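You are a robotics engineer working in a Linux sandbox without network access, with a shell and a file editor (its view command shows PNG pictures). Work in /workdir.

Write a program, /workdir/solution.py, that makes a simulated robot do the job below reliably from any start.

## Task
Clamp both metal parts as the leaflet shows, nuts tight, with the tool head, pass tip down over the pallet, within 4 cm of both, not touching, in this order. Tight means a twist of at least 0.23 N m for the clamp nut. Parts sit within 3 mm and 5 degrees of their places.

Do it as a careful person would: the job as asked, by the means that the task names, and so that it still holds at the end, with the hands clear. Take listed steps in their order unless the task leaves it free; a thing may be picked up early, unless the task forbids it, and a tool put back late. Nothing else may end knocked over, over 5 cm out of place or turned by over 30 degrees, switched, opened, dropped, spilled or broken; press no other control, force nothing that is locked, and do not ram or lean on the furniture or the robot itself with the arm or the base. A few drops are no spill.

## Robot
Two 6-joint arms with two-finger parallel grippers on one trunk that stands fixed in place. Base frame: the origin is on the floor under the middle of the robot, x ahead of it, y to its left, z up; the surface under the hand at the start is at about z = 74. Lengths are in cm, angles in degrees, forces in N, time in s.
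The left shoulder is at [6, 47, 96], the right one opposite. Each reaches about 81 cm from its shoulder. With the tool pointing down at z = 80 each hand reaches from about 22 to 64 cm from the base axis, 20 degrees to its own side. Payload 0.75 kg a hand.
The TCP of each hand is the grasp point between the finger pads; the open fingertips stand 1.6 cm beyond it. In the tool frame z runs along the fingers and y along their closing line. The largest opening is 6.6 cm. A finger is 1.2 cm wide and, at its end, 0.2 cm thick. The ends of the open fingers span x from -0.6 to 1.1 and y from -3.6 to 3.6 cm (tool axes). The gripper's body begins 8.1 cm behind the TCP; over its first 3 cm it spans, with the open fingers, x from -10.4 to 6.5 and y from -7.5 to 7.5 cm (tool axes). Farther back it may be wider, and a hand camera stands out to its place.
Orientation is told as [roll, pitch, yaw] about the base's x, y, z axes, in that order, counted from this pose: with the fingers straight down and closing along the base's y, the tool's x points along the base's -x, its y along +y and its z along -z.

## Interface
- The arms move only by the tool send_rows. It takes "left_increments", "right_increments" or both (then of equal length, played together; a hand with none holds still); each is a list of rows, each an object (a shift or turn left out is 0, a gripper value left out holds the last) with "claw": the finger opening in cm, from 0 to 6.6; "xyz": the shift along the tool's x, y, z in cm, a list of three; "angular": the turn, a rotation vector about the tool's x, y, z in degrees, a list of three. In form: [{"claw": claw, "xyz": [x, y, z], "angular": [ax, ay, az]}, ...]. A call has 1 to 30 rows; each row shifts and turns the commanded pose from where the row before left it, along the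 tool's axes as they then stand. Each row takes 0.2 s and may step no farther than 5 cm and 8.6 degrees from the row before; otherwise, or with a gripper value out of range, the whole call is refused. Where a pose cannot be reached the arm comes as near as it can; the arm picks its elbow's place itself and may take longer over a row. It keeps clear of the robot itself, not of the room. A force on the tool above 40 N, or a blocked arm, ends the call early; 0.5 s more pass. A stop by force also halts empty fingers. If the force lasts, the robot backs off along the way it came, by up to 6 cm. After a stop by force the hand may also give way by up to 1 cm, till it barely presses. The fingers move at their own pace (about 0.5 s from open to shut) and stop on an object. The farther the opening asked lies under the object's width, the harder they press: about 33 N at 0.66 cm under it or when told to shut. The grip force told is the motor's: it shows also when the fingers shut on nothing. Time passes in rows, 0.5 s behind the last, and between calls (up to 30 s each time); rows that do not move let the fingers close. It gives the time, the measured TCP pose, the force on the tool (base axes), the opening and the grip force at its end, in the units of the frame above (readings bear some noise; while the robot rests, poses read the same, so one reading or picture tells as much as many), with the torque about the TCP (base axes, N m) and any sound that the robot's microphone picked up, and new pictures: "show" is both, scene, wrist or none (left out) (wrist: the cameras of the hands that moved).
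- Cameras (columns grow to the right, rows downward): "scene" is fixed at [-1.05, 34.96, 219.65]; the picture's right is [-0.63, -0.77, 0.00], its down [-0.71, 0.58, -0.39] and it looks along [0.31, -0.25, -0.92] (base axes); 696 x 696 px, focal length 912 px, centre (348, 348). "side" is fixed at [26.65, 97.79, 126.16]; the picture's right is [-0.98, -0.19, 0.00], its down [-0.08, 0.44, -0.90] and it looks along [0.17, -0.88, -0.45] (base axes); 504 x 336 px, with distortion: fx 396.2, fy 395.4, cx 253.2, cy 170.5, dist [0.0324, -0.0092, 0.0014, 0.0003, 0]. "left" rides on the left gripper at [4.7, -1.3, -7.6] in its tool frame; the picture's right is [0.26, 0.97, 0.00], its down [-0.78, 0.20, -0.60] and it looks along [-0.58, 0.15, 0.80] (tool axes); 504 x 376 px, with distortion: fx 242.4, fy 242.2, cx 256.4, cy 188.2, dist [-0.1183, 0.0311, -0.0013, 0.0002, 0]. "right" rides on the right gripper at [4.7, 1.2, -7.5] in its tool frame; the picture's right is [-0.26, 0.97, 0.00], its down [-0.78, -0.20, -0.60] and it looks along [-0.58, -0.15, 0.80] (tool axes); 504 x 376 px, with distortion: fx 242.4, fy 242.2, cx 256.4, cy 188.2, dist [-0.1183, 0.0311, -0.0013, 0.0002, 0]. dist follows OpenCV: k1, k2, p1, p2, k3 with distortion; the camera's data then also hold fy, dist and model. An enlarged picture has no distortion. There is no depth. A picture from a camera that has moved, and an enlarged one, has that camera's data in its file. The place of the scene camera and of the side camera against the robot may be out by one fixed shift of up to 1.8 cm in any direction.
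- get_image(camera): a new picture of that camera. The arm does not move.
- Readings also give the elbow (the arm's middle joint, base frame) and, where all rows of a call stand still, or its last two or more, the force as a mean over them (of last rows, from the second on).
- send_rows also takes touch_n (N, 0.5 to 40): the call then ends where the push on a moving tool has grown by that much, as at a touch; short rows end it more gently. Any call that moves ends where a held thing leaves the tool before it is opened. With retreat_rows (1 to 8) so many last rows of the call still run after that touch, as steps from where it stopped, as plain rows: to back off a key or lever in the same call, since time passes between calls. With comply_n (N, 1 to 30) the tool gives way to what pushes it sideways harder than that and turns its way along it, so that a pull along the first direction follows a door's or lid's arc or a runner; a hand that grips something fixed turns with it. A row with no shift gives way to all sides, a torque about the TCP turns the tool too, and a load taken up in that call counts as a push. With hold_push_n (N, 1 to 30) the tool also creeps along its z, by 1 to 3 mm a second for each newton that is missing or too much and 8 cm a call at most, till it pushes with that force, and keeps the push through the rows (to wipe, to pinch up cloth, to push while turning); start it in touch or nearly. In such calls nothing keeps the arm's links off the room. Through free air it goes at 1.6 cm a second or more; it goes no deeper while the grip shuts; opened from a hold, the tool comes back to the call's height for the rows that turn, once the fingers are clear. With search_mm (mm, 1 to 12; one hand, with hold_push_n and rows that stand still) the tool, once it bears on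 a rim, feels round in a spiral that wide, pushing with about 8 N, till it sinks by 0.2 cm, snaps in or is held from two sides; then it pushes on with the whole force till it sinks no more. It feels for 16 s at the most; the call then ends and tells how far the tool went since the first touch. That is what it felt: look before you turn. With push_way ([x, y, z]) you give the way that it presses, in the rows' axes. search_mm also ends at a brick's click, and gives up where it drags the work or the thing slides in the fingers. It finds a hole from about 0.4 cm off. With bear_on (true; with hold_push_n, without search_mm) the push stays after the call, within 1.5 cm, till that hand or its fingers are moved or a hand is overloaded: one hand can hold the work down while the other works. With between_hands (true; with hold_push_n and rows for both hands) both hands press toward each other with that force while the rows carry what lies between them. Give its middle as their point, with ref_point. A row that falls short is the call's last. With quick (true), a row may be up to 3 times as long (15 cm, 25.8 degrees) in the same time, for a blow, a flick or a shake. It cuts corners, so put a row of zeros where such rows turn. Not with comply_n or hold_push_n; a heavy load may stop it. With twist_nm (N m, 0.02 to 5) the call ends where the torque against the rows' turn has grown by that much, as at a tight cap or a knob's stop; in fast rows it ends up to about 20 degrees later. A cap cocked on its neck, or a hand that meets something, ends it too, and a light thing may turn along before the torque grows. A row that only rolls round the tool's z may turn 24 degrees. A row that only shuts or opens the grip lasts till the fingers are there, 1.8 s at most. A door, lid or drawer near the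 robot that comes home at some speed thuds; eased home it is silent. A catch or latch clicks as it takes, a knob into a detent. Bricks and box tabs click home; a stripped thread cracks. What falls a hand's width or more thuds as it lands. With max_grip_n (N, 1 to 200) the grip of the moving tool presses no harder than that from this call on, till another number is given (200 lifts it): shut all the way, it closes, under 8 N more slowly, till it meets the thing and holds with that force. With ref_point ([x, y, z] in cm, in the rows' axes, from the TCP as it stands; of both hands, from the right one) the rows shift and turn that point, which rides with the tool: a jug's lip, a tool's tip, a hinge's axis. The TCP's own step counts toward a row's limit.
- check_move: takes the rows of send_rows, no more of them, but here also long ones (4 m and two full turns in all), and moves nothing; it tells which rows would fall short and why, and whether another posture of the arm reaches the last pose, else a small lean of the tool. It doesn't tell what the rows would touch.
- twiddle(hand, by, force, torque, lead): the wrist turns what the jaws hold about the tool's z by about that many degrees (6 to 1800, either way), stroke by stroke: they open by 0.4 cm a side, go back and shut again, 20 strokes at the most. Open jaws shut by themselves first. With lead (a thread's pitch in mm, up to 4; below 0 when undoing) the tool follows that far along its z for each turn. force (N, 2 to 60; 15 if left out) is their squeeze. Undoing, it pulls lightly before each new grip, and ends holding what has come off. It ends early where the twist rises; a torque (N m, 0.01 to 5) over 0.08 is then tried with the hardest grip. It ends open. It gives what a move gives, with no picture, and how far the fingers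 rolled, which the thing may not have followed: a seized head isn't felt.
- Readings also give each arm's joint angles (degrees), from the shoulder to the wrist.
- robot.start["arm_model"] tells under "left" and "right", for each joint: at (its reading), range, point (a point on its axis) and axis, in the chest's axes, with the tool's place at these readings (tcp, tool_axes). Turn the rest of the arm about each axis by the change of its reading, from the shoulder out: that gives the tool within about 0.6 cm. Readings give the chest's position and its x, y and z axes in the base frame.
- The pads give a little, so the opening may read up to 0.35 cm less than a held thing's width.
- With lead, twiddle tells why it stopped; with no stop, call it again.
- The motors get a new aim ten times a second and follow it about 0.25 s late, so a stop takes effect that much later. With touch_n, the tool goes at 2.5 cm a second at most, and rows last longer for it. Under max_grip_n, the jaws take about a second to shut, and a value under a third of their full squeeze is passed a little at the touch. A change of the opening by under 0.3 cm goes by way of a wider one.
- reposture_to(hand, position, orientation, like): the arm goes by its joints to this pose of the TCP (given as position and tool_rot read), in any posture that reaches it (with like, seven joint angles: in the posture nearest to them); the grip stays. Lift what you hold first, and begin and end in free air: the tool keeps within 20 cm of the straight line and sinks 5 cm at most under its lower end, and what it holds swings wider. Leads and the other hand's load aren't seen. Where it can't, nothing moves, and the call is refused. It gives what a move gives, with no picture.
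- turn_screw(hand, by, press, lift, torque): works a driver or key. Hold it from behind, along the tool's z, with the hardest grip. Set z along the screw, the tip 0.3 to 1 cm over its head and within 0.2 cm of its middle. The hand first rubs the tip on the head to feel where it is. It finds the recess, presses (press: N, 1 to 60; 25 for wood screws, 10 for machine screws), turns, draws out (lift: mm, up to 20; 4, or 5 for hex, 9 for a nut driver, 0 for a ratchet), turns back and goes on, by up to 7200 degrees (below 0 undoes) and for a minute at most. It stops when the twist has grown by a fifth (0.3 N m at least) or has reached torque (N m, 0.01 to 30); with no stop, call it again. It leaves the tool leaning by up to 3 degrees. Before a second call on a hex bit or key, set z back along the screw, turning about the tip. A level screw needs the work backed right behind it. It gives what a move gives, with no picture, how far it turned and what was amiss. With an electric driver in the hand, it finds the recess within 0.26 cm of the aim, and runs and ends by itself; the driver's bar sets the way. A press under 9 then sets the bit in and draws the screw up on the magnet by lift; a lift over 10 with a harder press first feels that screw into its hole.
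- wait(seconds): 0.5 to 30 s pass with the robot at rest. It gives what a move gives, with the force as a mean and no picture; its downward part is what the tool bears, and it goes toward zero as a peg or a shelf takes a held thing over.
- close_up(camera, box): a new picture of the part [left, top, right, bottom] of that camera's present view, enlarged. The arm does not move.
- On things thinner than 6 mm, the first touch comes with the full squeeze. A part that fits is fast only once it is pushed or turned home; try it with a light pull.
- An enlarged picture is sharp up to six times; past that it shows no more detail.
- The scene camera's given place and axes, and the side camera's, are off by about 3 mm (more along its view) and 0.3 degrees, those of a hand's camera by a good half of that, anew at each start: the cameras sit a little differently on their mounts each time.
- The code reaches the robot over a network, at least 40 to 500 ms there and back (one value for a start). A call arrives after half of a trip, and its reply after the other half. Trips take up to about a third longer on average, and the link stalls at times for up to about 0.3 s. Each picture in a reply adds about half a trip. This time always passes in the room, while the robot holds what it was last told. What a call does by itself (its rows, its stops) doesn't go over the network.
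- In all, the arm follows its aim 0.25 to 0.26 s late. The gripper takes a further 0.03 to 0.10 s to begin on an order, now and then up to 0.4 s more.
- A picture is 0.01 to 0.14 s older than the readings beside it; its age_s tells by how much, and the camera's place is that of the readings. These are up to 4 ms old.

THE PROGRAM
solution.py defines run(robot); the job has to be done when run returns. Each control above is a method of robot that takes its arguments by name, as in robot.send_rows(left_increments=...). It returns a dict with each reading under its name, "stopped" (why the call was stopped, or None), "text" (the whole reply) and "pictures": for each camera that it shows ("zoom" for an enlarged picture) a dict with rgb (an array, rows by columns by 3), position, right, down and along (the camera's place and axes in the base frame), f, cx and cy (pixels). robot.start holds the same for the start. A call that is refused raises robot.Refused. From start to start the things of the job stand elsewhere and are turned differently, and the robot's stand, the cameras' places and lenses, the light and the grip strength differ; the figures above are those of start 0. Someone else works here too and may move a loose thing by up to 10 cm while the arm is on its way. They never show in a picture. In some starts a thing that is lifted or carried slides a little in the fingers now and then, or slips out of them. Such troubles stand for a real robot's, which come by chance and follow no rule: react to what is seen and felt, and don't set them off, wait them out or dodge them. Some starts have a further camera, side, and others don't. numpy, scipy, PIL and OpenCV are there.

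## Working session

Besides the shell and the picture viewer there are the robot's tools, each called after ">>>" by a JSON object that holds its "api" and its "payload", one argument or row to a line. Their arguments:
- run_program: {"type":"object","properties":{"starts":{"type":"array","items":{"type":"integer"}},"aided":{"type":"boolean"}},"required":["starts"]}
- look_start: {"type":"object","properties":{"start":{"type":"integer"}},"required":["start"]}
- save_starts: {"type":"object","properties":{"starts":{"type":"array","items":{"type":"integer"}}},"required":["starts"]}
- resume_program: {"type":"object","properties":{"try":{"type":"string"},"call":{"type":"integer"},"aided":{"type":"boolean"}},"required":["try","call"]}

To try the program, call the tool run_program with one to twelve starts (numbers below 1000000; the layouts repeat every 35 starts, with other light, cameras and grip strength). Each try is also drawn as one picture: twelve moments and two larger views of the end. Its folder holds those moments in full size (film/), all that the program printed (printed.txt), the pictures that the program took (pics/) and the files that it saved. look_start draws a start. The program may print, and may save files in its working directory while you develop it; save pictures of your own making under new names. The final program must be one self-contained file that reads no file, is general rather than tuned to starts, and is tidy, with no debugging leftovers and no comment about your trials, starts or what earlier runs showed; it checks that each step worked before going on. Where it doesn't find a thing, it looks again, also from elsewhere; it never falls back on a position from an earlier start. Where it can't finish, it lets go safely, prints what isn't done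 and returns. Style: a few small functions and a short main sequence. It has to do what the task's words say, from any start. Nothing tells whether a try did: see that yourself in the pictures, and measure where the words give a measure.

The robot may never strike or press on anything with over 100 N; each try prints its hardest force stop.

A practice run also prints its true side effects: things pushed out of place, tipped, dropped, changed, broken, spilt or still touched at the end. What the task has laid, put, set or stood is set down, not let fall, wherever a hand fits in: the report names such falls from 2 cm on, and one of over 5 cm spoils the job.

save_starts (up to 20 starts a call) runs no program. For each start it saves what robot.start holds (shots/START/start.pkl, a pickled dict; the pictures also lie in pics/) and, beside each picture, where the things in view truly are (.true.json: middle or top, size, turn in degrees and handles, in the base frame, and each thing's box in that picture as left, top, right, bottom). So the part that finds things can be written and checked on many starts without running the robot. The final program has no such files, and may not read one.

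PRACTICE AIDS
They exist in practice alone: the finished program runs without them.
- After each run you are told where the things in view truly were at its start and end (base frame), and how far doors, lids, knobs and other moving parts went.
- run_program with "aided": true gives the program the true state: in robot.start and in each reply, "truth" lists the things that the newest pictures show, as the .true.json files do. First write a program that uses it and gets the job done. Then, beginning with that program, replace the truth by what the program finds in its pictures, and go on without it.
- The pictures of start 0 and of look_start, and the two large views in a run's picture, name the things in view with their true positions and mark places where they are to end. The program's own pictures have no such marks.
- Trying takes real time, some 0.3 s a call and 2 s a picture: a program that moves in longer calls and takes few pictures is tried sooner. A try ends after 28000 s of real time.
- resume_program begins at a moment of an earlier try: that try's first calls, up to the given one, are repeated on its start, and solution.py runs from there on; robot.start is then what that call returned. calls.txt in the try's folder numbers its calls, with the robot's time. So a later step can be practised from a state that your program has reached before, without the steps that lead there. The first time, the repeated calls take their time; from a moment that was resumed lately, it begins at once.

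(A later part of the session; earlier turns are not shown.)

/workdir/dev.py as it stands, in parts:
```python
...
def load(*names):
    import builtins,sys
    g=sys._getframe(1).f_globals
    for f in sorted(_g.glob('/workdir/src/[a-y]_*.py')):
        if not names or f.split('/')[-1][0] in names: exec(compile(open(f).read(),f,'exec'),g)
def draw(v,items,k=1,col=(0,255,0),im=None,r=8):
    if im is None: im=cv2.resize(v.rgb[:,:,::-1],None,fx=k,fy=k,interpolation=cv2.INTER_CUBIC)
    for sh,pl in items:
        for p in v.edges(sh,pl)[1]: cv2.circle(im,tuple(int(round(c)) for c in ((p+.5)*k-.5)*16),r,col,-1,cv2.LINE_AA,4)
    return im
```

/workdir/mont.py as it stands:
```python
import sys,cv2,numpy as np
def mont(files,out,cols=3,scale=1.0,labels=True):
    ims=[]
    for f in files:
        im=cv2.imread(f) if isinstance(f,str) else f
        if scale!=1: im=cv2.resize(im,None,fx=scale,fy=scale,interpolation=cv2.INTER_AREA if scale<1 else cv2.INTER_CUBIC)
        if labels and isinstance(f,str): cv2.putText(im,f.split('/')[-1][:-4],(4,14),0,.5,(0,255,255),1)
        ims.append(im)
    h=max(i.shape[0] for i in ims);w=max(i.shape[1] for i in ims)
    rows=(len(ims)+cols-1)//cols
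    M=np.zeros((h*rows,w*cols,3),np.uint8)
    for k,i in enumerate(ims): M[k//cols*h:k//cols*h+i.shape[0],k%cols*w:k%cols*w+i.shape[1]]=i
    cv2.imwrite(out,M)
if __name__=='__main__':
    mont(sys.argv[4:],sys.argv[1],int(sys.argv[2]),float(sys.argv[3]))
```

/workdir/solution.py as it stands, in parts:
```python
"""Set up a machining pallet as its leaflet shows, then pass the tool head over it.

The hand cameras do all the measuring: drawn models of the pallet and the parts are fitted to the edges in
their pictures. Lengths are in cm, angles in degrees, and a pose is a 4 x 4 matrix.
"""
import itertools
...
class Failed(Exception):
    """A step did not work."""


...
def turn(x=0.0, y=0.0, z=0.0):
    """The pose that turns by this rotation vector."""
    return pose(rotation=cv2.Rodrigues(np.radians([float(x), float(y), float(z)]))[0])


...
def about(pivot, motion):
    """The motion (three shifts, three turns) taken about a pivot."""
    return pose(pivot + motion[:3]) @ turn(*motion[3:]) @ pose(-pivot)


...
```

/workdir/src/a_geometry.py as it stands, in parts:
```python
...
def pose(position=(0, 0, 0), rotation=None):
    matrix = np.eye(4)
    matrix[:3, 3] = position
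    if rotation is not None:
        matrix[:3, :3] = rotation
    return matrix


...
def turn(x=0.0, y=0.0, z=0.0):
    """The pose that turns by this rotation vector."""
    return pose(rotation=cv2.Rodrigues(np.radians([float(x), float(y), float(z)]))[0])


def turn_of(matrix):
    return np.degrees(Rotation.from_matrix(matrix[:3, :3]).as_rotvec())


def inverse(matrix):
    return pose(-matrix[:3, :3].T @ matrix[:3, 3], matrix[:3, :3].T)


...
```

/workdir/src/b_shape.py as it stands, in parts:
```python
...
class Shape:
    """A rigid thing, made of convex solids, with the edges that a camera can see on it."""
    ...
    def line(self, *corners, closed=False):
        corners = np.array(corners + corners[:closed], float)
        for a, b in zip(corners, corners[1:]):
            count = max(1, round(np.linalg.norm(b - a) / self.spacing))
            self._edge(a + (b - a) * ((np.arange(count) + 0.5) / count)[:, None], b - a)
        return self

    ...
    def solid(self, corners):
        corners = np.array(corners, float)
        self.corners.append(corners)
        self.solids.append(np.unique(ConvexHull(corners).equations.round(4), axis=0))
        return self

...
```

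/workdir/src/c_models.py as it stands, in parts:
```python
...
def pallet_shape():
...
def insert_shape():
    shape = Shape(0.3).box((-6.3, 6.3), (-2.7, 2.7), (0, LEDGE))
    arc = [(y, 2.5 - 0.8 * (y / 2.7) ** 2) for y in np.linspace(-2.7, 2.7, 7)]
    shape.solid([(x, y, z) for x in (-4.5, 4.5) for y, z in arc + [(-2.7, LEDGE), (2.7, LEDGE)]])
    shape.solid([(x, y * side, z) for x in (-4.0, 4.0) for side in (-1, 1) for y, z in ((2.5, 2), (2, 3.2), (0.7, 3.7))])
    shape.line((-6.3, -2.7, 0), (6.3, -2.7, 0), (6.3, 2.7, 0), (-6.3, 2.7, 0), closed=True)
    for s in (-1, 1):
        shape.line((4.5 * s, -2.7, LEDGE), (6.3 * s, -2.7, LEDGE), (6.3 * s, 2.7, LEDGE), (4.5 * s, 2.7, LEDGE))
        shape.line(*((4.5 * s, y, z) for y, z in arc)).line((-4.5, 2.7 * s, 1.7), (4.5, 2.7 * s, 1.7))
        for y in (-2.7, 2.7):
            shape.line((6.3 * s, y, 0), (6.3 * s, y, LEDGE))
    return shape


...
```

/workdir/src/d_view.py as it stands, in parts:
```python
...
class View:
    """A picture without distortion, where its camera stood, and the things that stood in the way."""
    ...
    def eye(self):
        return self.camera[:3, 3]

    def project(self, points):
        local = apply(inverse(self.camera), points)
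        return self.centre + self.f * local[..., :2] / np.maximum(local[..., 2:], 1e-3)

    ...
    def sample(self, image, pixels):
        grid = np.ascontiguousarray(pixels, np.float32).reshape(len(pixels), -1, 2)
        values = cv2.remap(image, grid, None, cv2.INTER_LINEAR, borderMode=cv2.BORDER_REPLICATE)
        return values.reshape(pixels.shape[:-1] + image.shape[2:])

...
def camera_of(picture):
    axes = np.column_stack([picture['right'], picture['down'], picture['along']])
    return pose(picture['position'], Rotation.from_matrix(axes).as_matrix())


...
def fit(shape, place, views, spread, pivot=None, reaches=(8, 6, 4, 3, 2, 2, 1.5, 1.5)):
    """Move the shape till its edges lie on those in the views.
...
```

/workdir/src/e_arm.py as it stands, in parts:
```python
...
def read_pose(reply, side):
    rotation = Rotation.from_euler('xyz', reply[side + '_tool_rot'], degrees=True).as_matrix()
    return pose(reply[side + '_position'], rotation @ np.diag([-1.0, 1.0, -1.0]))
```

View /workdir/view/a.png

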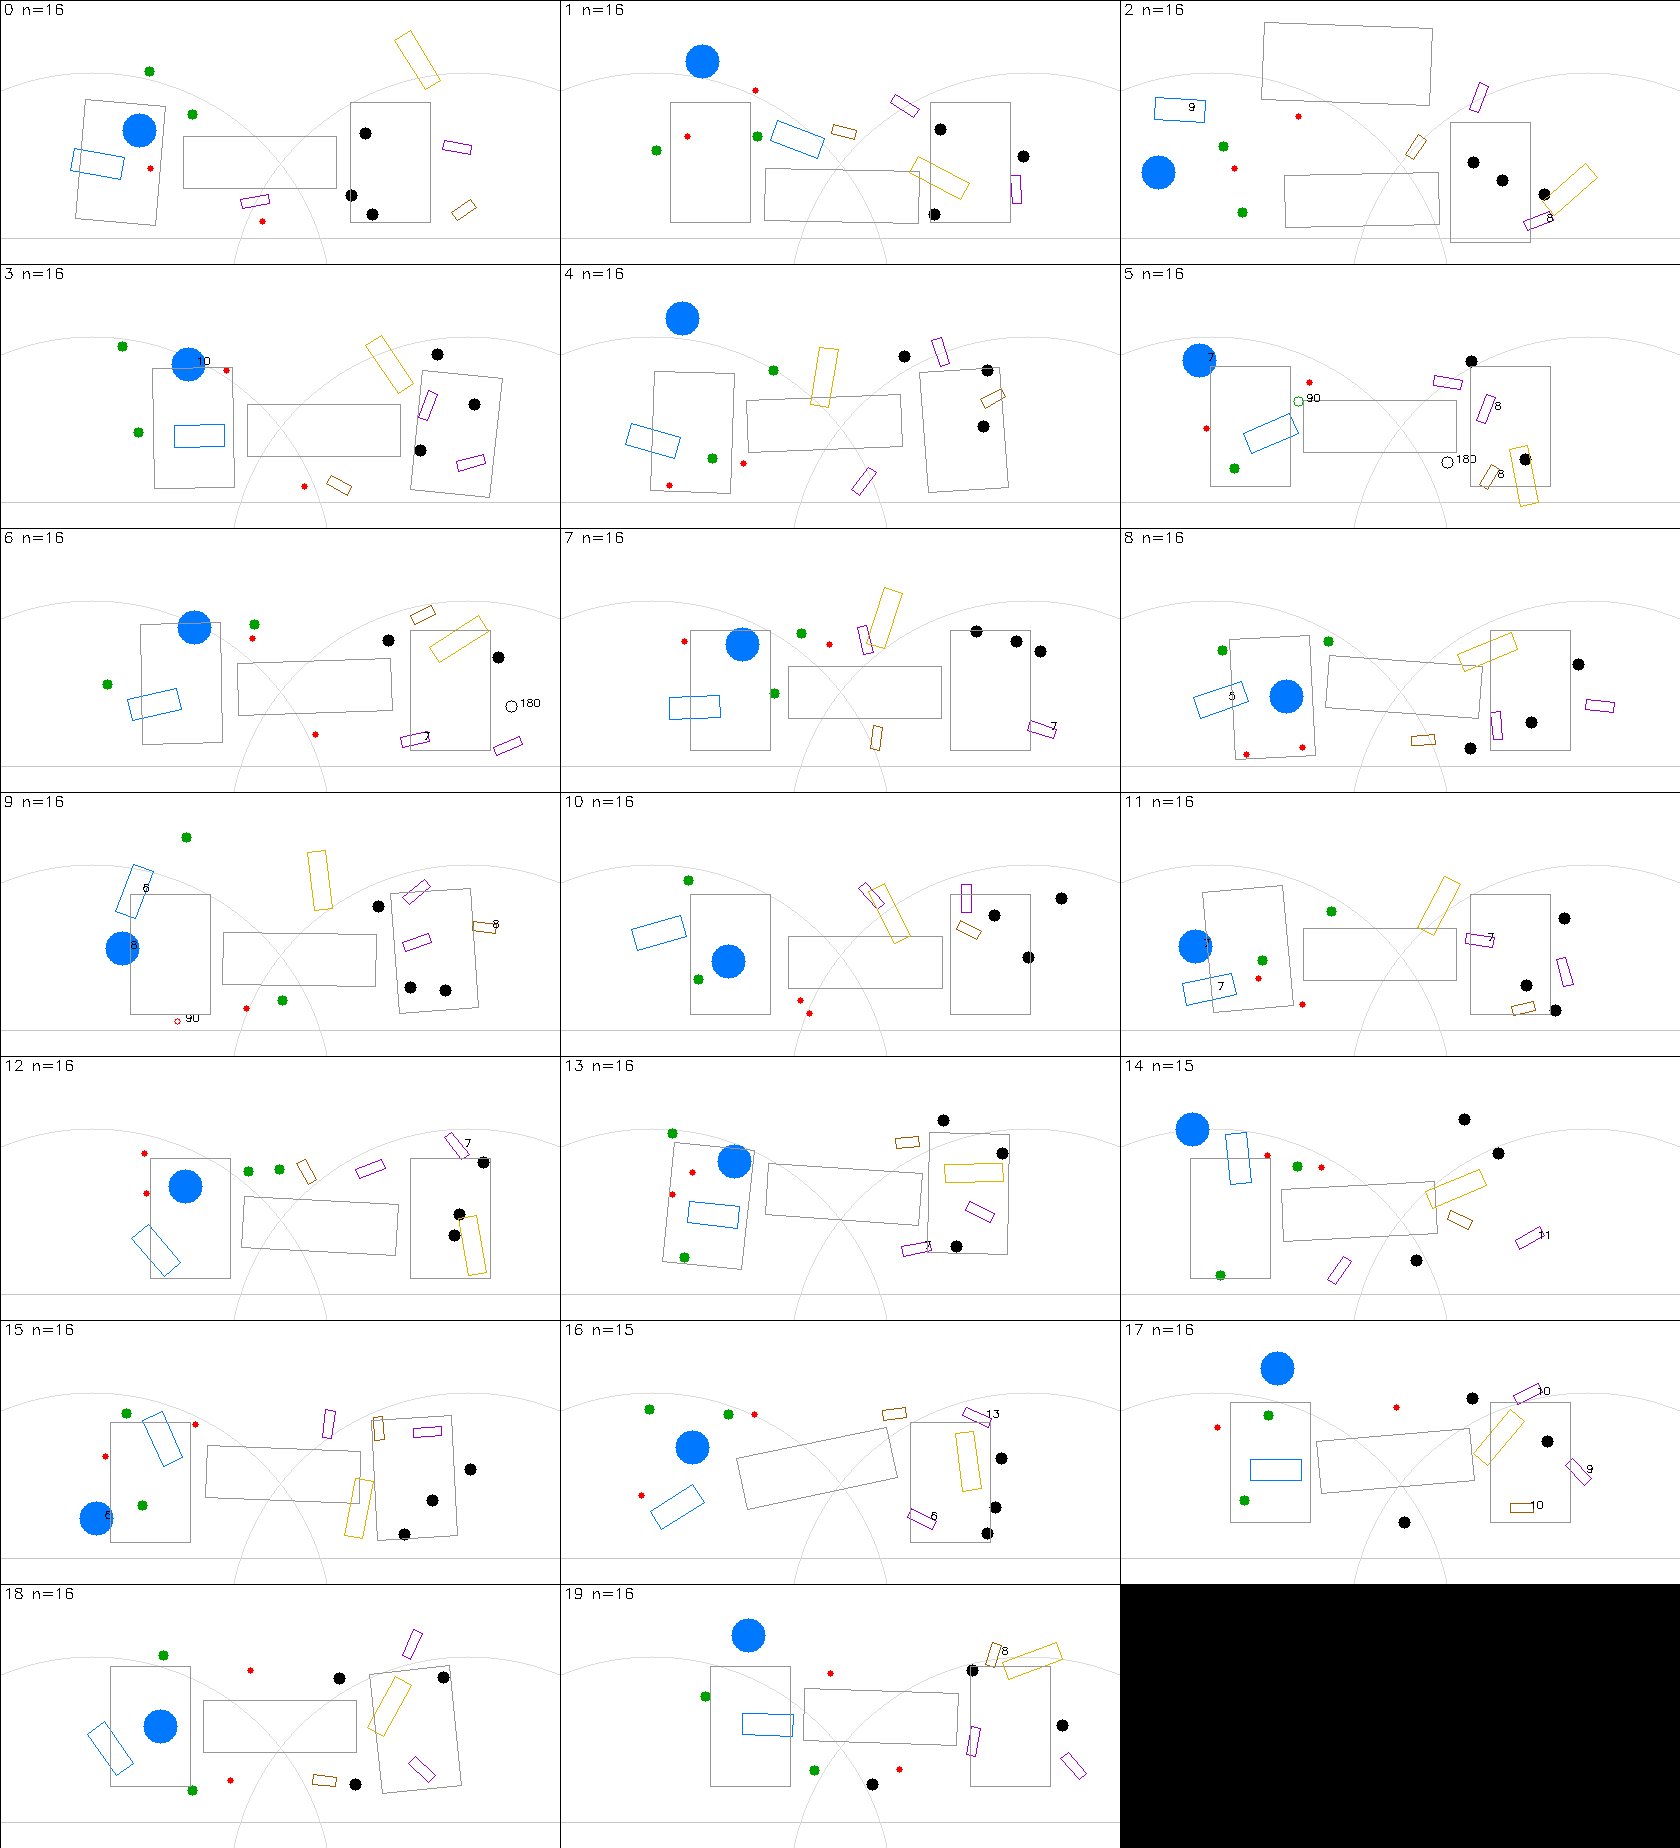

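```bash
cd /workdir; df -h . | tail -1; ls runs/005_start13/pics | head -8; head -5 runs/005_start13/calls.txt | cut -c1-300; cat runs/005_start13/pics/$(ls runs/005_start13/pics | grep json | tail -1); cat > /tmp/a.py <<'E'
from dev import *; load()
def finger_shape(width):
    shape=Shape(0.1)
    for s in (-1,1):
        def section(back):
            inner=width/2+0.098*back; outer=width/2+0.17+0.448*back
            return [(x,s*y,1.6-back) for x,y in ((-0.2-0.357*back,inner),(0.8+0.3*back,inner),(0.8+0.195*back,outer),(-0.2-0.357*back,outer))]
        a,b,c=section(0),section(3),section(7)
        shape.solid(a+c)
        shape.line(a[0],b[0]).line(a[1],b[1]).line(a[2],b[2]).line(a[3],b[3]).line(*a,closed=True)
    return shape
M={'left':pose([4.712,-1.251,-7.471])@turn(-31.168,-23.956,72.464),'right':pose([4.727,1.252,-7.599])@turn(-25.667,-33.353,100.806)}
ims=[]
for s in (13,2,0):
    pics,own,log=pickle.load(open(f'runs/005_start{s}/d.pkl','rb'))
    for i,(h,o,z) in enumerate(own):
        if i%2==0: continue
        mount=inverse(read_pose(o,h))@camera_of(z)
        w=o[h+'_grip_width']
        v=View(z,M[h]); sh=finger_shape(w)
        f=fit(sh,np.eye(4),[v],[.3,.3,.3,.1,.1,.1],pivot=M[h][:3,3],reaches=(12,10,8,6,4,3,2,2,1.5))
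        print(s,h,w,round(f.support,2),f.count,f.place[:3,3].round(2),'given',(inverse(M[h])@mount)[:3,3].round(2),turn_of(inverse(M[h])@mount).round(2))
        if s==13 and i%10 in(3,5,7): ims.append(draw(v,[(sh,f.place)]))
mont(ims,'view/a.png',3,1)
E
python3 - < /tmp/a.py
```

```text
/dev/vda        252G  2.1G   80G   3% /
000_left.json
000_left.png
000_right.json
000_right.png
000_scene.json
000_scene.png
000_side.json
000_side.png
1 2.5 s send_rows
2 5.0 s send_rows
3 5.2 s close_up
4 5.5 s close_up
5 7.6 s send_rows
{"position": [33.27, -12.76, 95.83], "right": [0.2406, 0.9706, 0.0016], "down": [0.7778, -0.1938, 0.5979], "along": [0.5807, -0.1425, -0.8016], "f": 451.3, "cx": 252.9, "cy": 297.7, "age_s": 0.018}13 left 6.54 0.75 177 [ 0.16 -0.05  0.1 ] given [0.05 0.02 0.  ] [ 0.09  0.07 -0.09]
13 left 4.04 0.77 204 [ 0.15 -0.05  0.13] given [0.04 0.01 0.  ] [ 0.06  0.08 -0.01]
13 left 2.44 0.73 216 [ 0.14 -0.05  0.16] given [0.03 0.02 0.02] [ 0.12  0.04 -0.07]
13 left 1.24 0.78 216 [ 0.09 -0.03  0.27] given [0.03 0.03 0.01] [ 0.02  0.02 -0.03]
13 left 0.0 0.54 134 [ 0.14 -0.04  0.01] given [0.03 0.03 0.01] [ 0.02  0.   -0.03]
13 right 6.6 0.77 177 [ 0.17  0.12 -0.06] given [-0.05 -0.03 -0.  ] [-0.03  0.04 -0.07]
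13 right 4.0 0.78 213 [ 0.17  0.12 -0.06] given [-0.08 -0.03 -0.03] [ 0.05  0.07 -0.04]
13 right 2.4 0.71 216 [ 0.17  0.12 -0.07] given [-0.08 -0.02 -0.03] [ 0.    0.01 -0.03]
13 right 1.2 0.72 216 [ 0.17  0.11 -0.06] given [-0.07 -0.02 -0.03] [0.06 0.02 0.03]
13 right 0.0 0.49 140 [0.05 0.07 0.1 ] given [-0.06 -0.02 -0.03] [ 0.06 -0.03 -0.05]
2 left 6.6 0.78 177 [ 0.06 -0.09 -0.14] given [ 0.05 -0.02 -0.01] [ 0.03 -0.02  0.02]
2 left 4.0 0.73 213 [ 0.06 -0.09 -0.12] given [ 0.03 -0.02  0.01] [-0.01  0.03  0.04]
2 left 2.39 0.72 214 [ 0.06 -0.09 -0.13] given [ 0.07 -0.04 -0.01] [-0.04  0.01 -0.01]
2 left 1.21 0.76 216 [-0.04 -0.06  0.1 ] given [ 0.05 -0.05 -0.03] [-0.06 -0.02 -0.05]
2 left 0.0 0.5 136 [-0.07 -0.05  0.01] given [ 0.03 -0.05 -0.04] [-0.03  0.01 -0.01]
2 right 6.6 0.8 185 [-0.17 -0.15  0.27] given [-0.07  0.05  0.01] [-0.05  0.04  0.05]
2 right 4.0 0.46 212 [ 0.08  0.03 -0.33] given [-0.06  0.02  0.03] [ 0.01  0.01 -0.01]
2 right 2.39 0.7 216 [-0.16 -0.15  0.24] given [-0.08  0.01  0.01] [0.02 0.05 0.03]
2 right 1.21 0.76 216 [-0.24 -0.18  0.43] given [-0.06  0.02 -0.02] [-0.   -0.01  0.03]
2 right 0.0 0.55 134 [-0.08 -0.14 -0.08] given [-0.08  0.02 -0.01] [ 0.    0.08 -0.02]
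0 left 6.59 0.74 181 [-0.04 -0.17  0.06] given [-0.02 -0.04 -0.08] [-0.08 -0.22  0.09]
0 left 4.0 0.66 214 [-0.05 -0.17  0.1 ] given [-0.03 -0.02 -0.09] [-0.   -0.21  0.13]
0 left 2.4 0.7 216 [-0.07 -0.16  0.13] given [-0.05 -0.02 -0.09] [-0.02 -0.1   0.13]
0 left 1.2 0.75 216 [-0.1  -0.15  0.22] given [-0.   -0.04 -0.08] [-0.03 -0.21  0.09]
0 left 0.0 0.48 154 [-0.04 -0.16 -0.08] given [-0.   -0.04 -0.07] [-0.05 -0.18  0.06]
0 right 6.59 0.51 185 [-0.12  0.02  0.53] given [0.07 0.03 0.01] [ 0.07 -0.07  0.12]
0 right 4.0 0.7 215 [ 0.15  0.3  -0.16] given [0.06 0.03 0.02] [ 0.06 -0.04  0.15]
0 right 2.4 0.69 216 [ 0.16  0.3  -0.17] given [0.07 0.05 0.03] [ 0.14 -0.02  0.14]
0 right 1.2 0.27 214 [ 0.33  0.02 -0.7 ] given [0.09 0.04 0.01] [ 0.12 -0.14  0.15]
0 right 0.0 0.46 145 [0.01 0.12 0.23] given [0.07 0.04 0.01] [ 0.11 -0.11  0.15]
```

View /workdir/view/a.png

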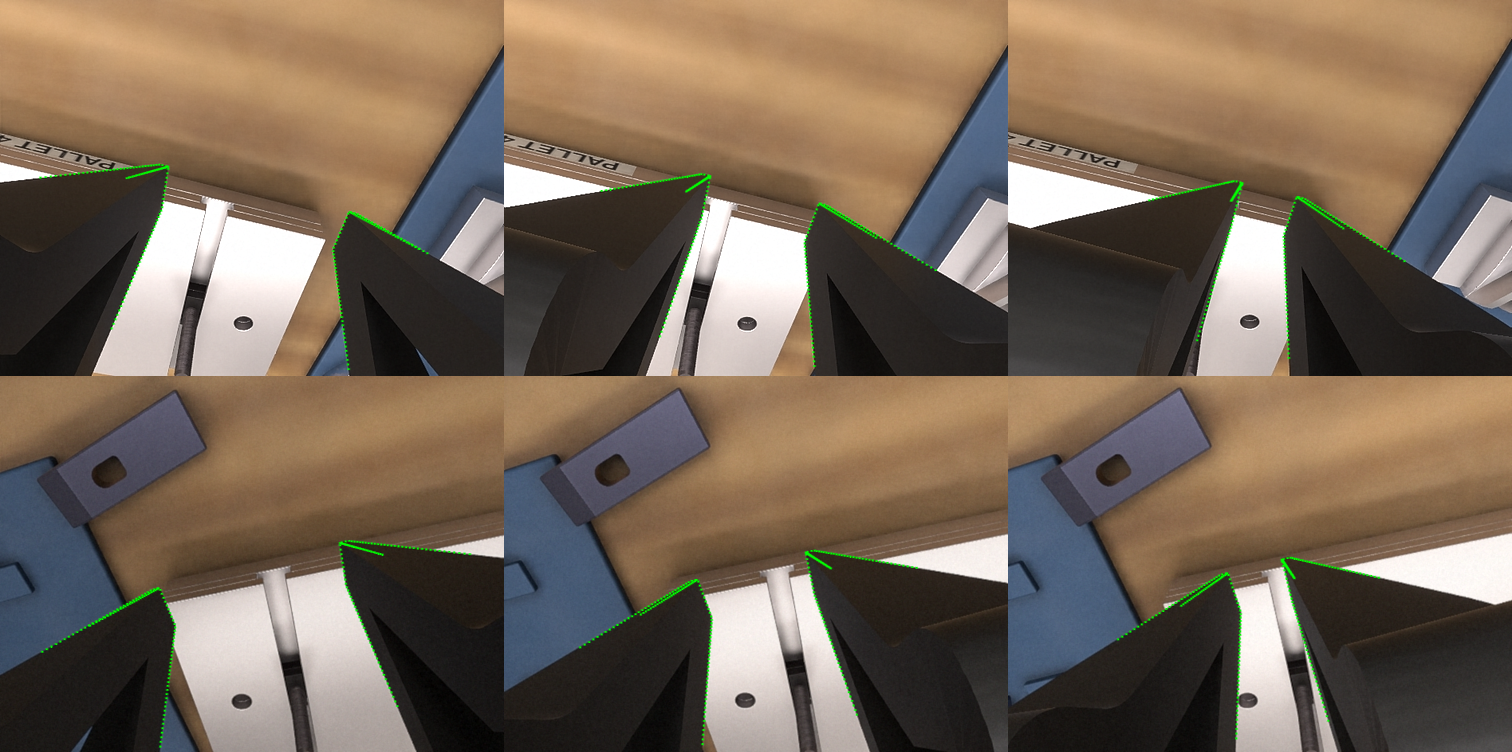

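```bash
cd /workdir; python3 - <<'E'
import pickle
s=pickle.load(open('shots/3/start.pkl','rb'))
print(s.keys()); 
for k,v in s['pictures']['left'].items():
    if k!='rgb': print(k,v)
print(s['arm_model']['left'])
E
cat > src/a_geometry.py <<'E'
"""Set up a machining pallet as its leaflet shows, then pass the tool head over it.

The hand cameras do all the measuring: drawn models of the pallet and the parts are fitted to the edges in
their pictures. Lengths are in cm, angles in degrees, and a pose is a 4 x 4 matrix or a stack of them.
"""
import itertools
from dataclasses import dataclass, field

import cv2
import numpy as np
from scipy.spatial import ConvexHull
from scipy.spatial.transform import Rotation

cv2.setNumThreads(1)
TABLE = 74.0
UP = np.array([0.0, 0.0, 1.0])


class Failed(Exception):
    """A step did not work."""


# ---------------------------------------------------------------- poses

def stack(*parts):
    return np.stack(np.broadcast_arrays(*parts), -1).astype(float)


def pose(position=(0, 0, 0), rotation=np.eye(3)):
    matrix = np.zeros(np.broadcast_shapes(np.shape(position)[:-1], np.shape(rotation)[:-2]) + (4, 4))
    matrix[..., :3, :3], matrix[..., :3, 3], matrix[..., 3, 3] = rotation, position, 1
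    return matrix


def shift(x=0.0, y=0.0, z=0.0):
    return pose(stack(x, y, z))


def turn(x=0.0, y=0.0, z=0.0):
    """The pose that turns by this rotation vector."""
    vector = np.radians(stack(x, y, z))
    return pose(rotation=Rotation.from_rotvec(vector.reshape(-1, 3)).as_matrix().reshape(vector.shape + (3,)))


def turn_of(matrix):
    vectors = Rotation.from_matrix(matrix[..., :3, :3].reshape(-1, 3, 3)).as_rotvec()
    return np.degrees(vectors).reshape(matrix.shape[:-2] + (3,))


def spot(matrix):
    return matrix[..., :3, 3]


def axis(matrix, index):
    return matrix[..., :3, index]


def inverse(matrix):
    return pose(rotation=np.swapaxes(matrix[..., :3, :3], -1, -2)) @ pose(-spot(matrix))


def apply(matrix, points):
    points = np.asarray(points, float)
    return points @ np.swapaxes(matrix[..., :3, :3], -1, -2) + (spot(matrix)[..., None, :] if points.ndim > 1
                                                                else spot(matrix))


def about(pivot, motion):
    """The motion (three shifts, three turns) taken about a pivot."""
    return pose(pivot + motion[..., :3]) @ turn(*np.moveaxis(motion[..., 3:], -1, 0)) @ pose(-pivot)


def blend(start, end, shares):
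    """Poses on the straight way from one pose to another."""
    motion = np.r_[spot(end) - spot(start), turn_of(end @ inverse(start))]
    return about(spot(start), np.outer(shares, motion)) @ start


def length(vectors):
    return np.linalg.norm(vectors, axis=-1)


def unit(vectors):
    return np.asarray(vectors, float) / np.maximum(length(vectors), 1e-9)[..., None]


def dot(a, b):
    return np.sum(a * b, -1)


def angle(a, b):
    return np.degrees(np.arccos(np.clip(dot(unit(a), unit(b)), -1, 1)))


def heading(vector):
    return np.degrees(np.arctan2(vector[..., 1], vector[..., 0]))


def wrap(degrees):
    return (degrees + 180) % 360 - 180


def distance(a, b):
    return length(spot(a) - spot(b))


def turn_between(a, b):
    return length(turn_of(inverse(a) @ b))
E
cat > src/e_arm.py <<'E'


# ---------------------------------------------------------------- arms

UPPER_ARM, FOREARM, WRIST, CRANK = 30.59, 30.0, 19.97, 11.3
LIMITS = np.array([[-170, 170], [-100, 67], [24, 165], [-120, 120], [12, 122], [-170, 170]])
MOUNTS = {'left': pose((4.712, -1.251, -7.471)) @ turn(-31.168, -23.956, 72.464),
          'right': pose((4.727, 1.252, -7.599)) @ turn(-25.667, -33.353, 100.806)}
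OPEN = 6.6


def tool_at(shoulder, joints):
    """The tool's pose. The joints: waist, shoulder, elbow, forearm roll, wrist pitch, twist."""
    waist, lift, bend, roll, pitch, twist = np.moveaxis(joints, -1, 0)
    elbow = pose(shoulder) @ turn(z=waist) @ turn(y=lift + CRANK - 90) @ shift(x=UPPER_ARM) @ turn(y=bend - CRANK)
    return elbow @ shift(x=FOREARM) @ turn(x=roll) @ turn(y=pitch) @ shift(x=WRIST) @ turn(x=twist) @ turn(y=90)


def posture(shoulder, tool):
    """The joints' angles, axes and places for a pose of the tool; beyond its reach the elbow is straight."""
    x, y, z = (axis(tool, k) for k in range(3))
    wrist = spot(tool) - WRIST * z
    arm = wrist - shoulder
    span = length(arm)
    slope = np.arcsin(arm[..., 2] / span)
    upper, fore = (np.arccos(np.clip((a * a + span * span - b * b) / (2 * a * span), -1, 1))
                   for a, b in ((UPPER_ARM, FOREARM), (FOREARM, UPPER_ARM)))
    out = unit(arm * (1, 1, 0))
    side = np.cross(UP, out)
    forearm = out * np.cos(fore - slope)[..., None] - UP * np.sin(fore - slope)[..., None]
    joints = stack(heading(arm), 90 - CRANK - np.degrees(slope + upper), np.degrees(upper + fore) + CRANK,
                   np.degrees(np.arctan2(dot(z, side), -dot(z, np.cross(forearm, side)))), angle(z, forearm),
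                   np.degrees(np.arctan2(dot(forearm, y), -dot(forearm, x))))
    axes = stack(UP, side, side, forearm, unit(np.cross(forearm, z)), z)
    return joints, axes, stack(shoulder, shoulder, wrist - FOREARM * forearm, wrist, wrist, wrist)


def read_pose(reply, side):
    rotation = Rotation.from_euler('xyz', reply[side + '_tool_rot'], degrees=True).as_matrix()
    return pose(reply[side + '_position'], rotation @ np.diag([-1.0, 1.0, -1.0]))


class Misreading:
    """How the hand truly lies against its reading. A Kalman filter learns it from views of the pallet.

    Its state: turns about the joints' axes at the tool, offsets of the joints, of the base and of the tool,
    and a rest that holds only near the pose of the last view.
    """
    SPREAD = np.array([1, 1.5, 1.5, 3.5, 1.5, 1.5] + [0.3] * 6 + [1, 1, 0.4, 0.4, 0.4, 1]
                      + [0.15] * 3 + [0.3] * 3 + [0.15] * 3 + [0.4] * 3)

    def __init__(self, shoulder):
        self.shoulder, self.last = shoulder, np.eye(4)
        self.state, self.doubt = np.zeros(30), np.diag(self.SPREAD ** 2)

    def nearness(self, read):
        return np.exp(-distance(read, self.last) / 25 - turn_between(read, self.last) / 90)

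    def slopes(self, read, nearness):
        _, axes, points = posture(self.shoulder, read)
        swing = np.radians(np.cross(axes, spot(read)[..., None] - points, axis=-2))
        own, none = read[..., :3, :3], 0 * read[..., :3, :3]
        same = none + np.eye(3)
        lever = np.radians(np.cross(same, (spot(read) - (45, 0, 80))[..., None], axis=-2))
        near = same * np.asarray(nearness)[..., None, None]
        return np.block([[0 * axes, swing, same, lever, own, none, near, none],
                         [axes, axes, none, same, none, own, none, near]])

    def true(self, read):
        return about(spot(read), self.slopes(read, self.nearness(read)) @ self.state) @ read

    def reading(self, true, rounds=3):
        read = true
        for _ in range(rounds):
            read = read @ inverse(self.true(read)) @ true
        return read

    def learn(self, read, true, information, pivot):
        """Take in that the hand truly lay there; the information is about its motion round the pivot."""
        keep = np.r_[np.ones(24), np.full(6, self.nearness(read))]
        self.state, self.last = self.state * keep, read
        self.doubt = self.doubt * np.outer(keep, keep) + np.diag((1 - keep ** 2) * self.SPREAD ** 2)
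        believed = self.true(read)
        miss = np.r_[spot(true) - spot(believed), turn_of(true @ inverse(believed))]
        carry = np.eye(6)
        carry[:3, 3:] = np.radians(np.cross(np.eye(3), pivot - spot(believed))).T
        noise = np.linalg.inv(carry.T @ information @ carry + 1e-3 * np.eye(6)) + np.diag([0.02] * 3 + [0.06] * 3) ** 2
        slopes = self.slopes(read, 1.0)
        gain = self.doubt @ slopes.T @ np.linalg.inv(slopes @ self.doubt @ slopes.T + noise)
        self.state, self.doubt = self.state + gain @ miss, self.doubt - gain @ slopes @ self.doubt
E
cat > /tmp/a.py <<'E'
from dev import *; load()
S=np.array([6,47,96.])
rng=np.random.default_rng(0)
q=rng.uniform(LIMITS[:,0]*.5,LIMITS[:,1]*.6,(5,6));q[:,2]+=30;q[:,4]+=20
T=tool_at(S,q);j,ax,pt=posture(S,T);print(abs(j-q).max(),ax.shape,pt.shape)
m=Misreading(S);print(m.slopes(T,m.nearness(T)).shape,m.slopes(T[0],1.).shape)
# jacobian check
J=m.slopes(T[0],1.)[:,6:12]
for k in range(6):
    d=np.zeros(6);d[k]=.1;T2=tool_at(S,q[0]+d)
    print(abs(np.r_[spot(T2)-spot(T[0]),turn_of(T2@inverse(T[0]))]/.1-J[:,k]).max().round(4),end=' ')
m.state=rng.normal(size=30)*m.SPREAD
print(distance(m.true(m.reading(T)),T),turn_between(m.true(m.reading(T)),T))
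import time;t=time.time()
for i in range(100): m.reading(T[0])
print(time.time()-t)
T=tool_at(S,rng.uniform(LIMITS[:,0],LIMITS[:,1],(10000,6)));t=time.time();posture(S,T);print(time.time()-t);m.reading(T,1);print(time.time()-t)
E
python3 - < /tmp/a.py
```

```text
dict_keys(['stopped', 'text', 'time_s', 'left_position', 'left_tool_rot', 'left_wrist_force', 'left_wrist_torque', 'left_grip_width', 'left_finger_force', 'left_joint angles', 'left_elbow', 'right_position', 'right_tool_rot', 'right_wrist_force', 'right_wrist_torque', 'right_grip_width', 'right_finger_force', 'right_joint angles', 'right_elbow', 'chest position', 'chest axes', 'pictures', 'arm_model'])
position [ 23.14   7.08 114.73]
right [-0.2556  0.9667  0.0113]
down [0.779  0.199  0.5946]
along [ 0.5726  0.1609 -0.8039]
f 242.4
cx 256.4
cy 188.2
fy 242.2
dist [-0.1183  0.0311 -0.0013  0.0002  0.    ]
model radial
age_s 0.026
{'at': [60.57, 18.03, 0.0, 63.24, 0.02, 99.35, 60.54], 'range': [[-175.0, 175.0], [-104.0, 70.0], [0.0, 0.0], [2.0, 178.0], [-175.0, 175.0], [-105.0, 126.0], [-175.0, 175.0]], 'point': [[6.0, 47.0, -4.8], [6.0, 47.0, 0.0], [6.0, 47.0, 0.0], [13.35, 33.98, 26.68], [23.06, 16.76, 29.72], [27.92, 8.16, 31.23], [27.86, 8.25, 20.76]], 'axis': [[0.0, 0.0, -1.0], [0.8709, 0.4914, 0.0], [0.0, 0.0, 0.0], [0.8709, 0.4914, 0.0], [-0.4857, 0.8608, -0.1517], [0.871, 0.4914, -0.0004], [0.0057, -0.0094, 0.9999]], 'slides': [False, False, False, False, False, False, False], 'tcp': [27.81, 8.34, 11.26], 'tool_axes': [[-1.0, -0.0003, 0.0049], [-0.0002, 1.0, 0.0094], [-0.0049, 0.0094, -0.9999]]}
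1.4210854715202004e-13 (5, 3, 6) (5, 3, 6)
(5, 6, 30) (6, 30)
0.0003 0.0009 0.0004 0.0003 0.0003 0.0 [1.06353598e-04 2.15948106e-04 3.89647594e-05 1.46706204e-04
 2.31309982e-04] [0.00027729 0.00022366 0.00017947 0.00023415 0.00025133]
0.08930468559265137
0.004325151443481445
0.037384033203125
```

```bash
cd /workdir; cat >> src/e_arm.py <<'E'


class Arm:
    """One arm with its gripper and camera. Poses given to it are true ones; aim and read are the robot's."""

    def __init__(self, robot, side):
        self.robot, self.side = robot, side
        self.sign = 1 if side == 'left' else -1
        self.shoulder = np.array([6.0, 47.0 * self.sign, 96.0])
        self.misreading, self.mount = Misreading(self.shoulder), MOUNTS[side]
        self.lens = robot.start['pictures'][side]
        self.take(robot.start)
        self.aim = self.read
        self.told_mount = inverse(self.read) @ camera_of(self.lens)

    def take(self, reply):
        self.reply, self.read = reply, read_pose(reply, self.side)
        self.width = reply[self.side + '_grip_width']

    @property
    def tool(self):
        return self.misreading.true(self.read)

    def joints(self, read):
        return posture(self.shoulder, read)[0]

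    def lag(self, joints, slack):
        """How far the joints trail their aims; slack runs from -1 to 1 with the way they last moved."""
        load = length((spot(tool_at(self.shoulder, joints)) - self.shoulder)[..., :2])[..., None] / 20 - 1.55
        bias = np.array([0, 0, 0.1, 0, -0.1, 0]) + load * np.array([0, -0.55, 0, 0, 0, 0])
        return bias + slack * (np.array([0.2, 0.9, 0.4, 0.17, 0.23, 0.15]) + load * np.array([0, 0.3, 0, 0, 0, 0]))

    def play(self, aims, claw=None, **options):
        """Send the arm through these aims. Tells why it stopped, if it did."""
        steps = []
        for before, after in zip([self.aim, *aims], aims):
            count = int(max(distance(before, after) / 4.8, turn_between(before, after) / 8.3)) + 1
            steps.extend(blend(before, after, np.arange(1, count + 1) / count))
        for first in range(0, len(steps), 30):
            batch = np.array(steps[first:first + 30])
            moves = inverse(np.array([self.aim, *batch[:-1]])) @ batch
            rows = [{'xyz': spot(move).tolist(), 'angular': turn_of(move).tolist()} for move in moves]
            if claw is not None:
                rows[0]['claw'] = float(np.clip(claw, 0, OPEN))
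            self.take(self.robot.send_rows(**{self.side + '_increments': rows}, **options))
            self.aim = self.read if self.reply['stopped'] else batch[-1]
            if self.reply['stopped']:
                return self.reply['stopped']
        return None

    def follow(self, path, claw=None, hold=2, relax=True, **options):
        """Move along a path of readings, leading each joint by its friction, and come to rest without strain."""
        joints = self.joints(np.array([self.read, *path]))
        slack, slacks = np.zeros(6), []
        for change in np.diff(joints, axis=0):
            slack = np.clip(slack + change / 0.06, -1, 1)
            slacks.append(slack)
        joints = np.array([*joints[1:], *[joints[-1]] * (hold + relax)])
        slacks = np.array(slacks + [slack] * hold + [0 * slack] * relax)
        stopped = self.play(tool_at(self.shoulder, joints + self.lag(joints, slacks)), claw, **options)
        if not stopped and relax:
            joints = self.joints(self.read)
            self.aim = tool_at(self.shoulder, joints + self.lag(joints, 0))
        return stopped

    def swing(self, start, end, step=3.5):
        """Readings on the way that the joints take from one pose to another, the height changing evenly."""
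        joints = self.joints(np.array([start, end]))
        shares = np.linspace(0, 1, 41)
        poses = tool_at(self.shoulder, joints[0] + np.outer(shares, joints[1] - joints[0]))
        pace = max(distance(poses[:-1], poses[1:]).max() / step, turn_between(poses[:-1], poses[1:]).max() / 7.5)
        count = int(40 * pace) + 1
        shares = np.arange(1, count + 1) / count
        poses = tool_at(self.shoulder, joints[0] + np.outer(shares, joints[1] - joints[0]))
        poses[:, 2, 3] = start[2, 3] + shares * (end[2, 3] - start[2, 3])
        return poses

    def look(self, points=None, blockers=()):
        """A picture that these points fill, or the whole view."""
        size = np.array(self.lens['rgb'].shape[1::-1], float)
        low, high = np.zeros(2), size
        if points is not None:
            local = apply(inverse(self.tool @ self.mount), points)
            flat = local[:, :2] / np.maximum(local[:, 2:], 1)
            flat *= 1 + self.lens['dist'][0] * np.minimum(dot(flat, flat), 1)[:, None]
            pixels = np.clip(flat * self.lens['f'] + (self.lens['cx'], self.lens['cy']), 0, size)
            half = size / 2 * np.clip(np.max(np.ptp(pixels, axis=0) / size), 0.2, 1)
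            low = np.clip((pixels.min(0) + pixels.max(0)) / 2 - half, 0, size - 2 * half)
            high = low + 2 * half
        picture = self.robot.close_up(camera=self.side, box=[int(c) for c in (*low, *high)])['pictures']['zoom']
        self.read = camera_of(picture) @ inverse(self.told_mount)
        return View(picture, self.tool @ self.mount, [(hand_shape(self.width), self.tool, 0.1), *blockers])
E
python3 - <<'E'
import re
f='/workdir/src/c_models.py';s=open(f).read()
s=s.replace("arc = [(y, 2.5 - 0.8 * (y / 2.7) ** 2)","arc = [(y, 2.75 - 0.75 * (y / 2.7) ** 2)").replace("line((-4.5, 2.7 * s, 1.7), (4.5, 2.7 * s, 1.7))","line((-4.5, 2.7 * s, 2), (4.5, 2.7 * s, 2))")
s+='''

def finger_section(width, back):
    """The corners of both fingers' cross-sections this far behind their tips, in the tool's frame."""
    inner, outer, far = width / 2 + 0.098 * back, width / 2 + 0.17 + 0.448 * min(back, 5.5), -0.2 - 0.357 * back
    return np.array([[(x, y * side, 1.6 - back) for x, y in
                      ((far, inner), (0.8 + 0.3 * back, inner), (0.8 + 0.195 * back, outer), (far, outer))]
                     for side in (-1, 1)])


def hand_shape(width):
    shape = Shape(0.1)
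    for tip, middle, wide, root in zip(*(finger_section(width, back) for back in (0, 3, 5.5, 8))):
        shape.solid([*tip, *wide, *root]).line(*tip, closed=True)
        for a, b in zip(tip, middle):
            shape.line(a, b)
    return shape
'''
open(f,'w').write(s)
E
cat > /tmp/a.py <<'E'
from dev import *; load()
import time
PALLET=pallet_shape()
def chart(view,image,level,res,xs=(15,90),ys=(-75,75)):
    grid=stack(np.arange(*xs,res)[:,None],np.arange(*ys,res)[None],level)
    pixels=view.project(grid)
    return view.sample(image,pixels),view.sample(view.clear,pixels)*((pixels>2)&(pixels<view.size-3)).all(-1)
ims=[]
for s in (10,16,5,14,17,9):
    st,cal=pickle.load(open(f'runs/004_start{s}/cal.pkl','rb'))
    print(len(cal))
    for h,p,R,o in cal[::4][:4]:
        z=o['pictures']['zoom'];v=View(z,camera_of(z))
        im=v.rgb[:,:,::-1].copy()
        tool=camera_of(z)@inverse(MOUNTS[h])
        for c in hand_shape(6.6).corners:
            cv2.polylines(im,[cv2.convexHull(v.project(apply(tool,c)).astype(np.int32))],True,(0,255,0))
        ims.append(im)
mont(ims,'view/a.png',4,.8)
E
python3 - < /tmp/a.py
```

```text
30
30
30
30
30
30
```

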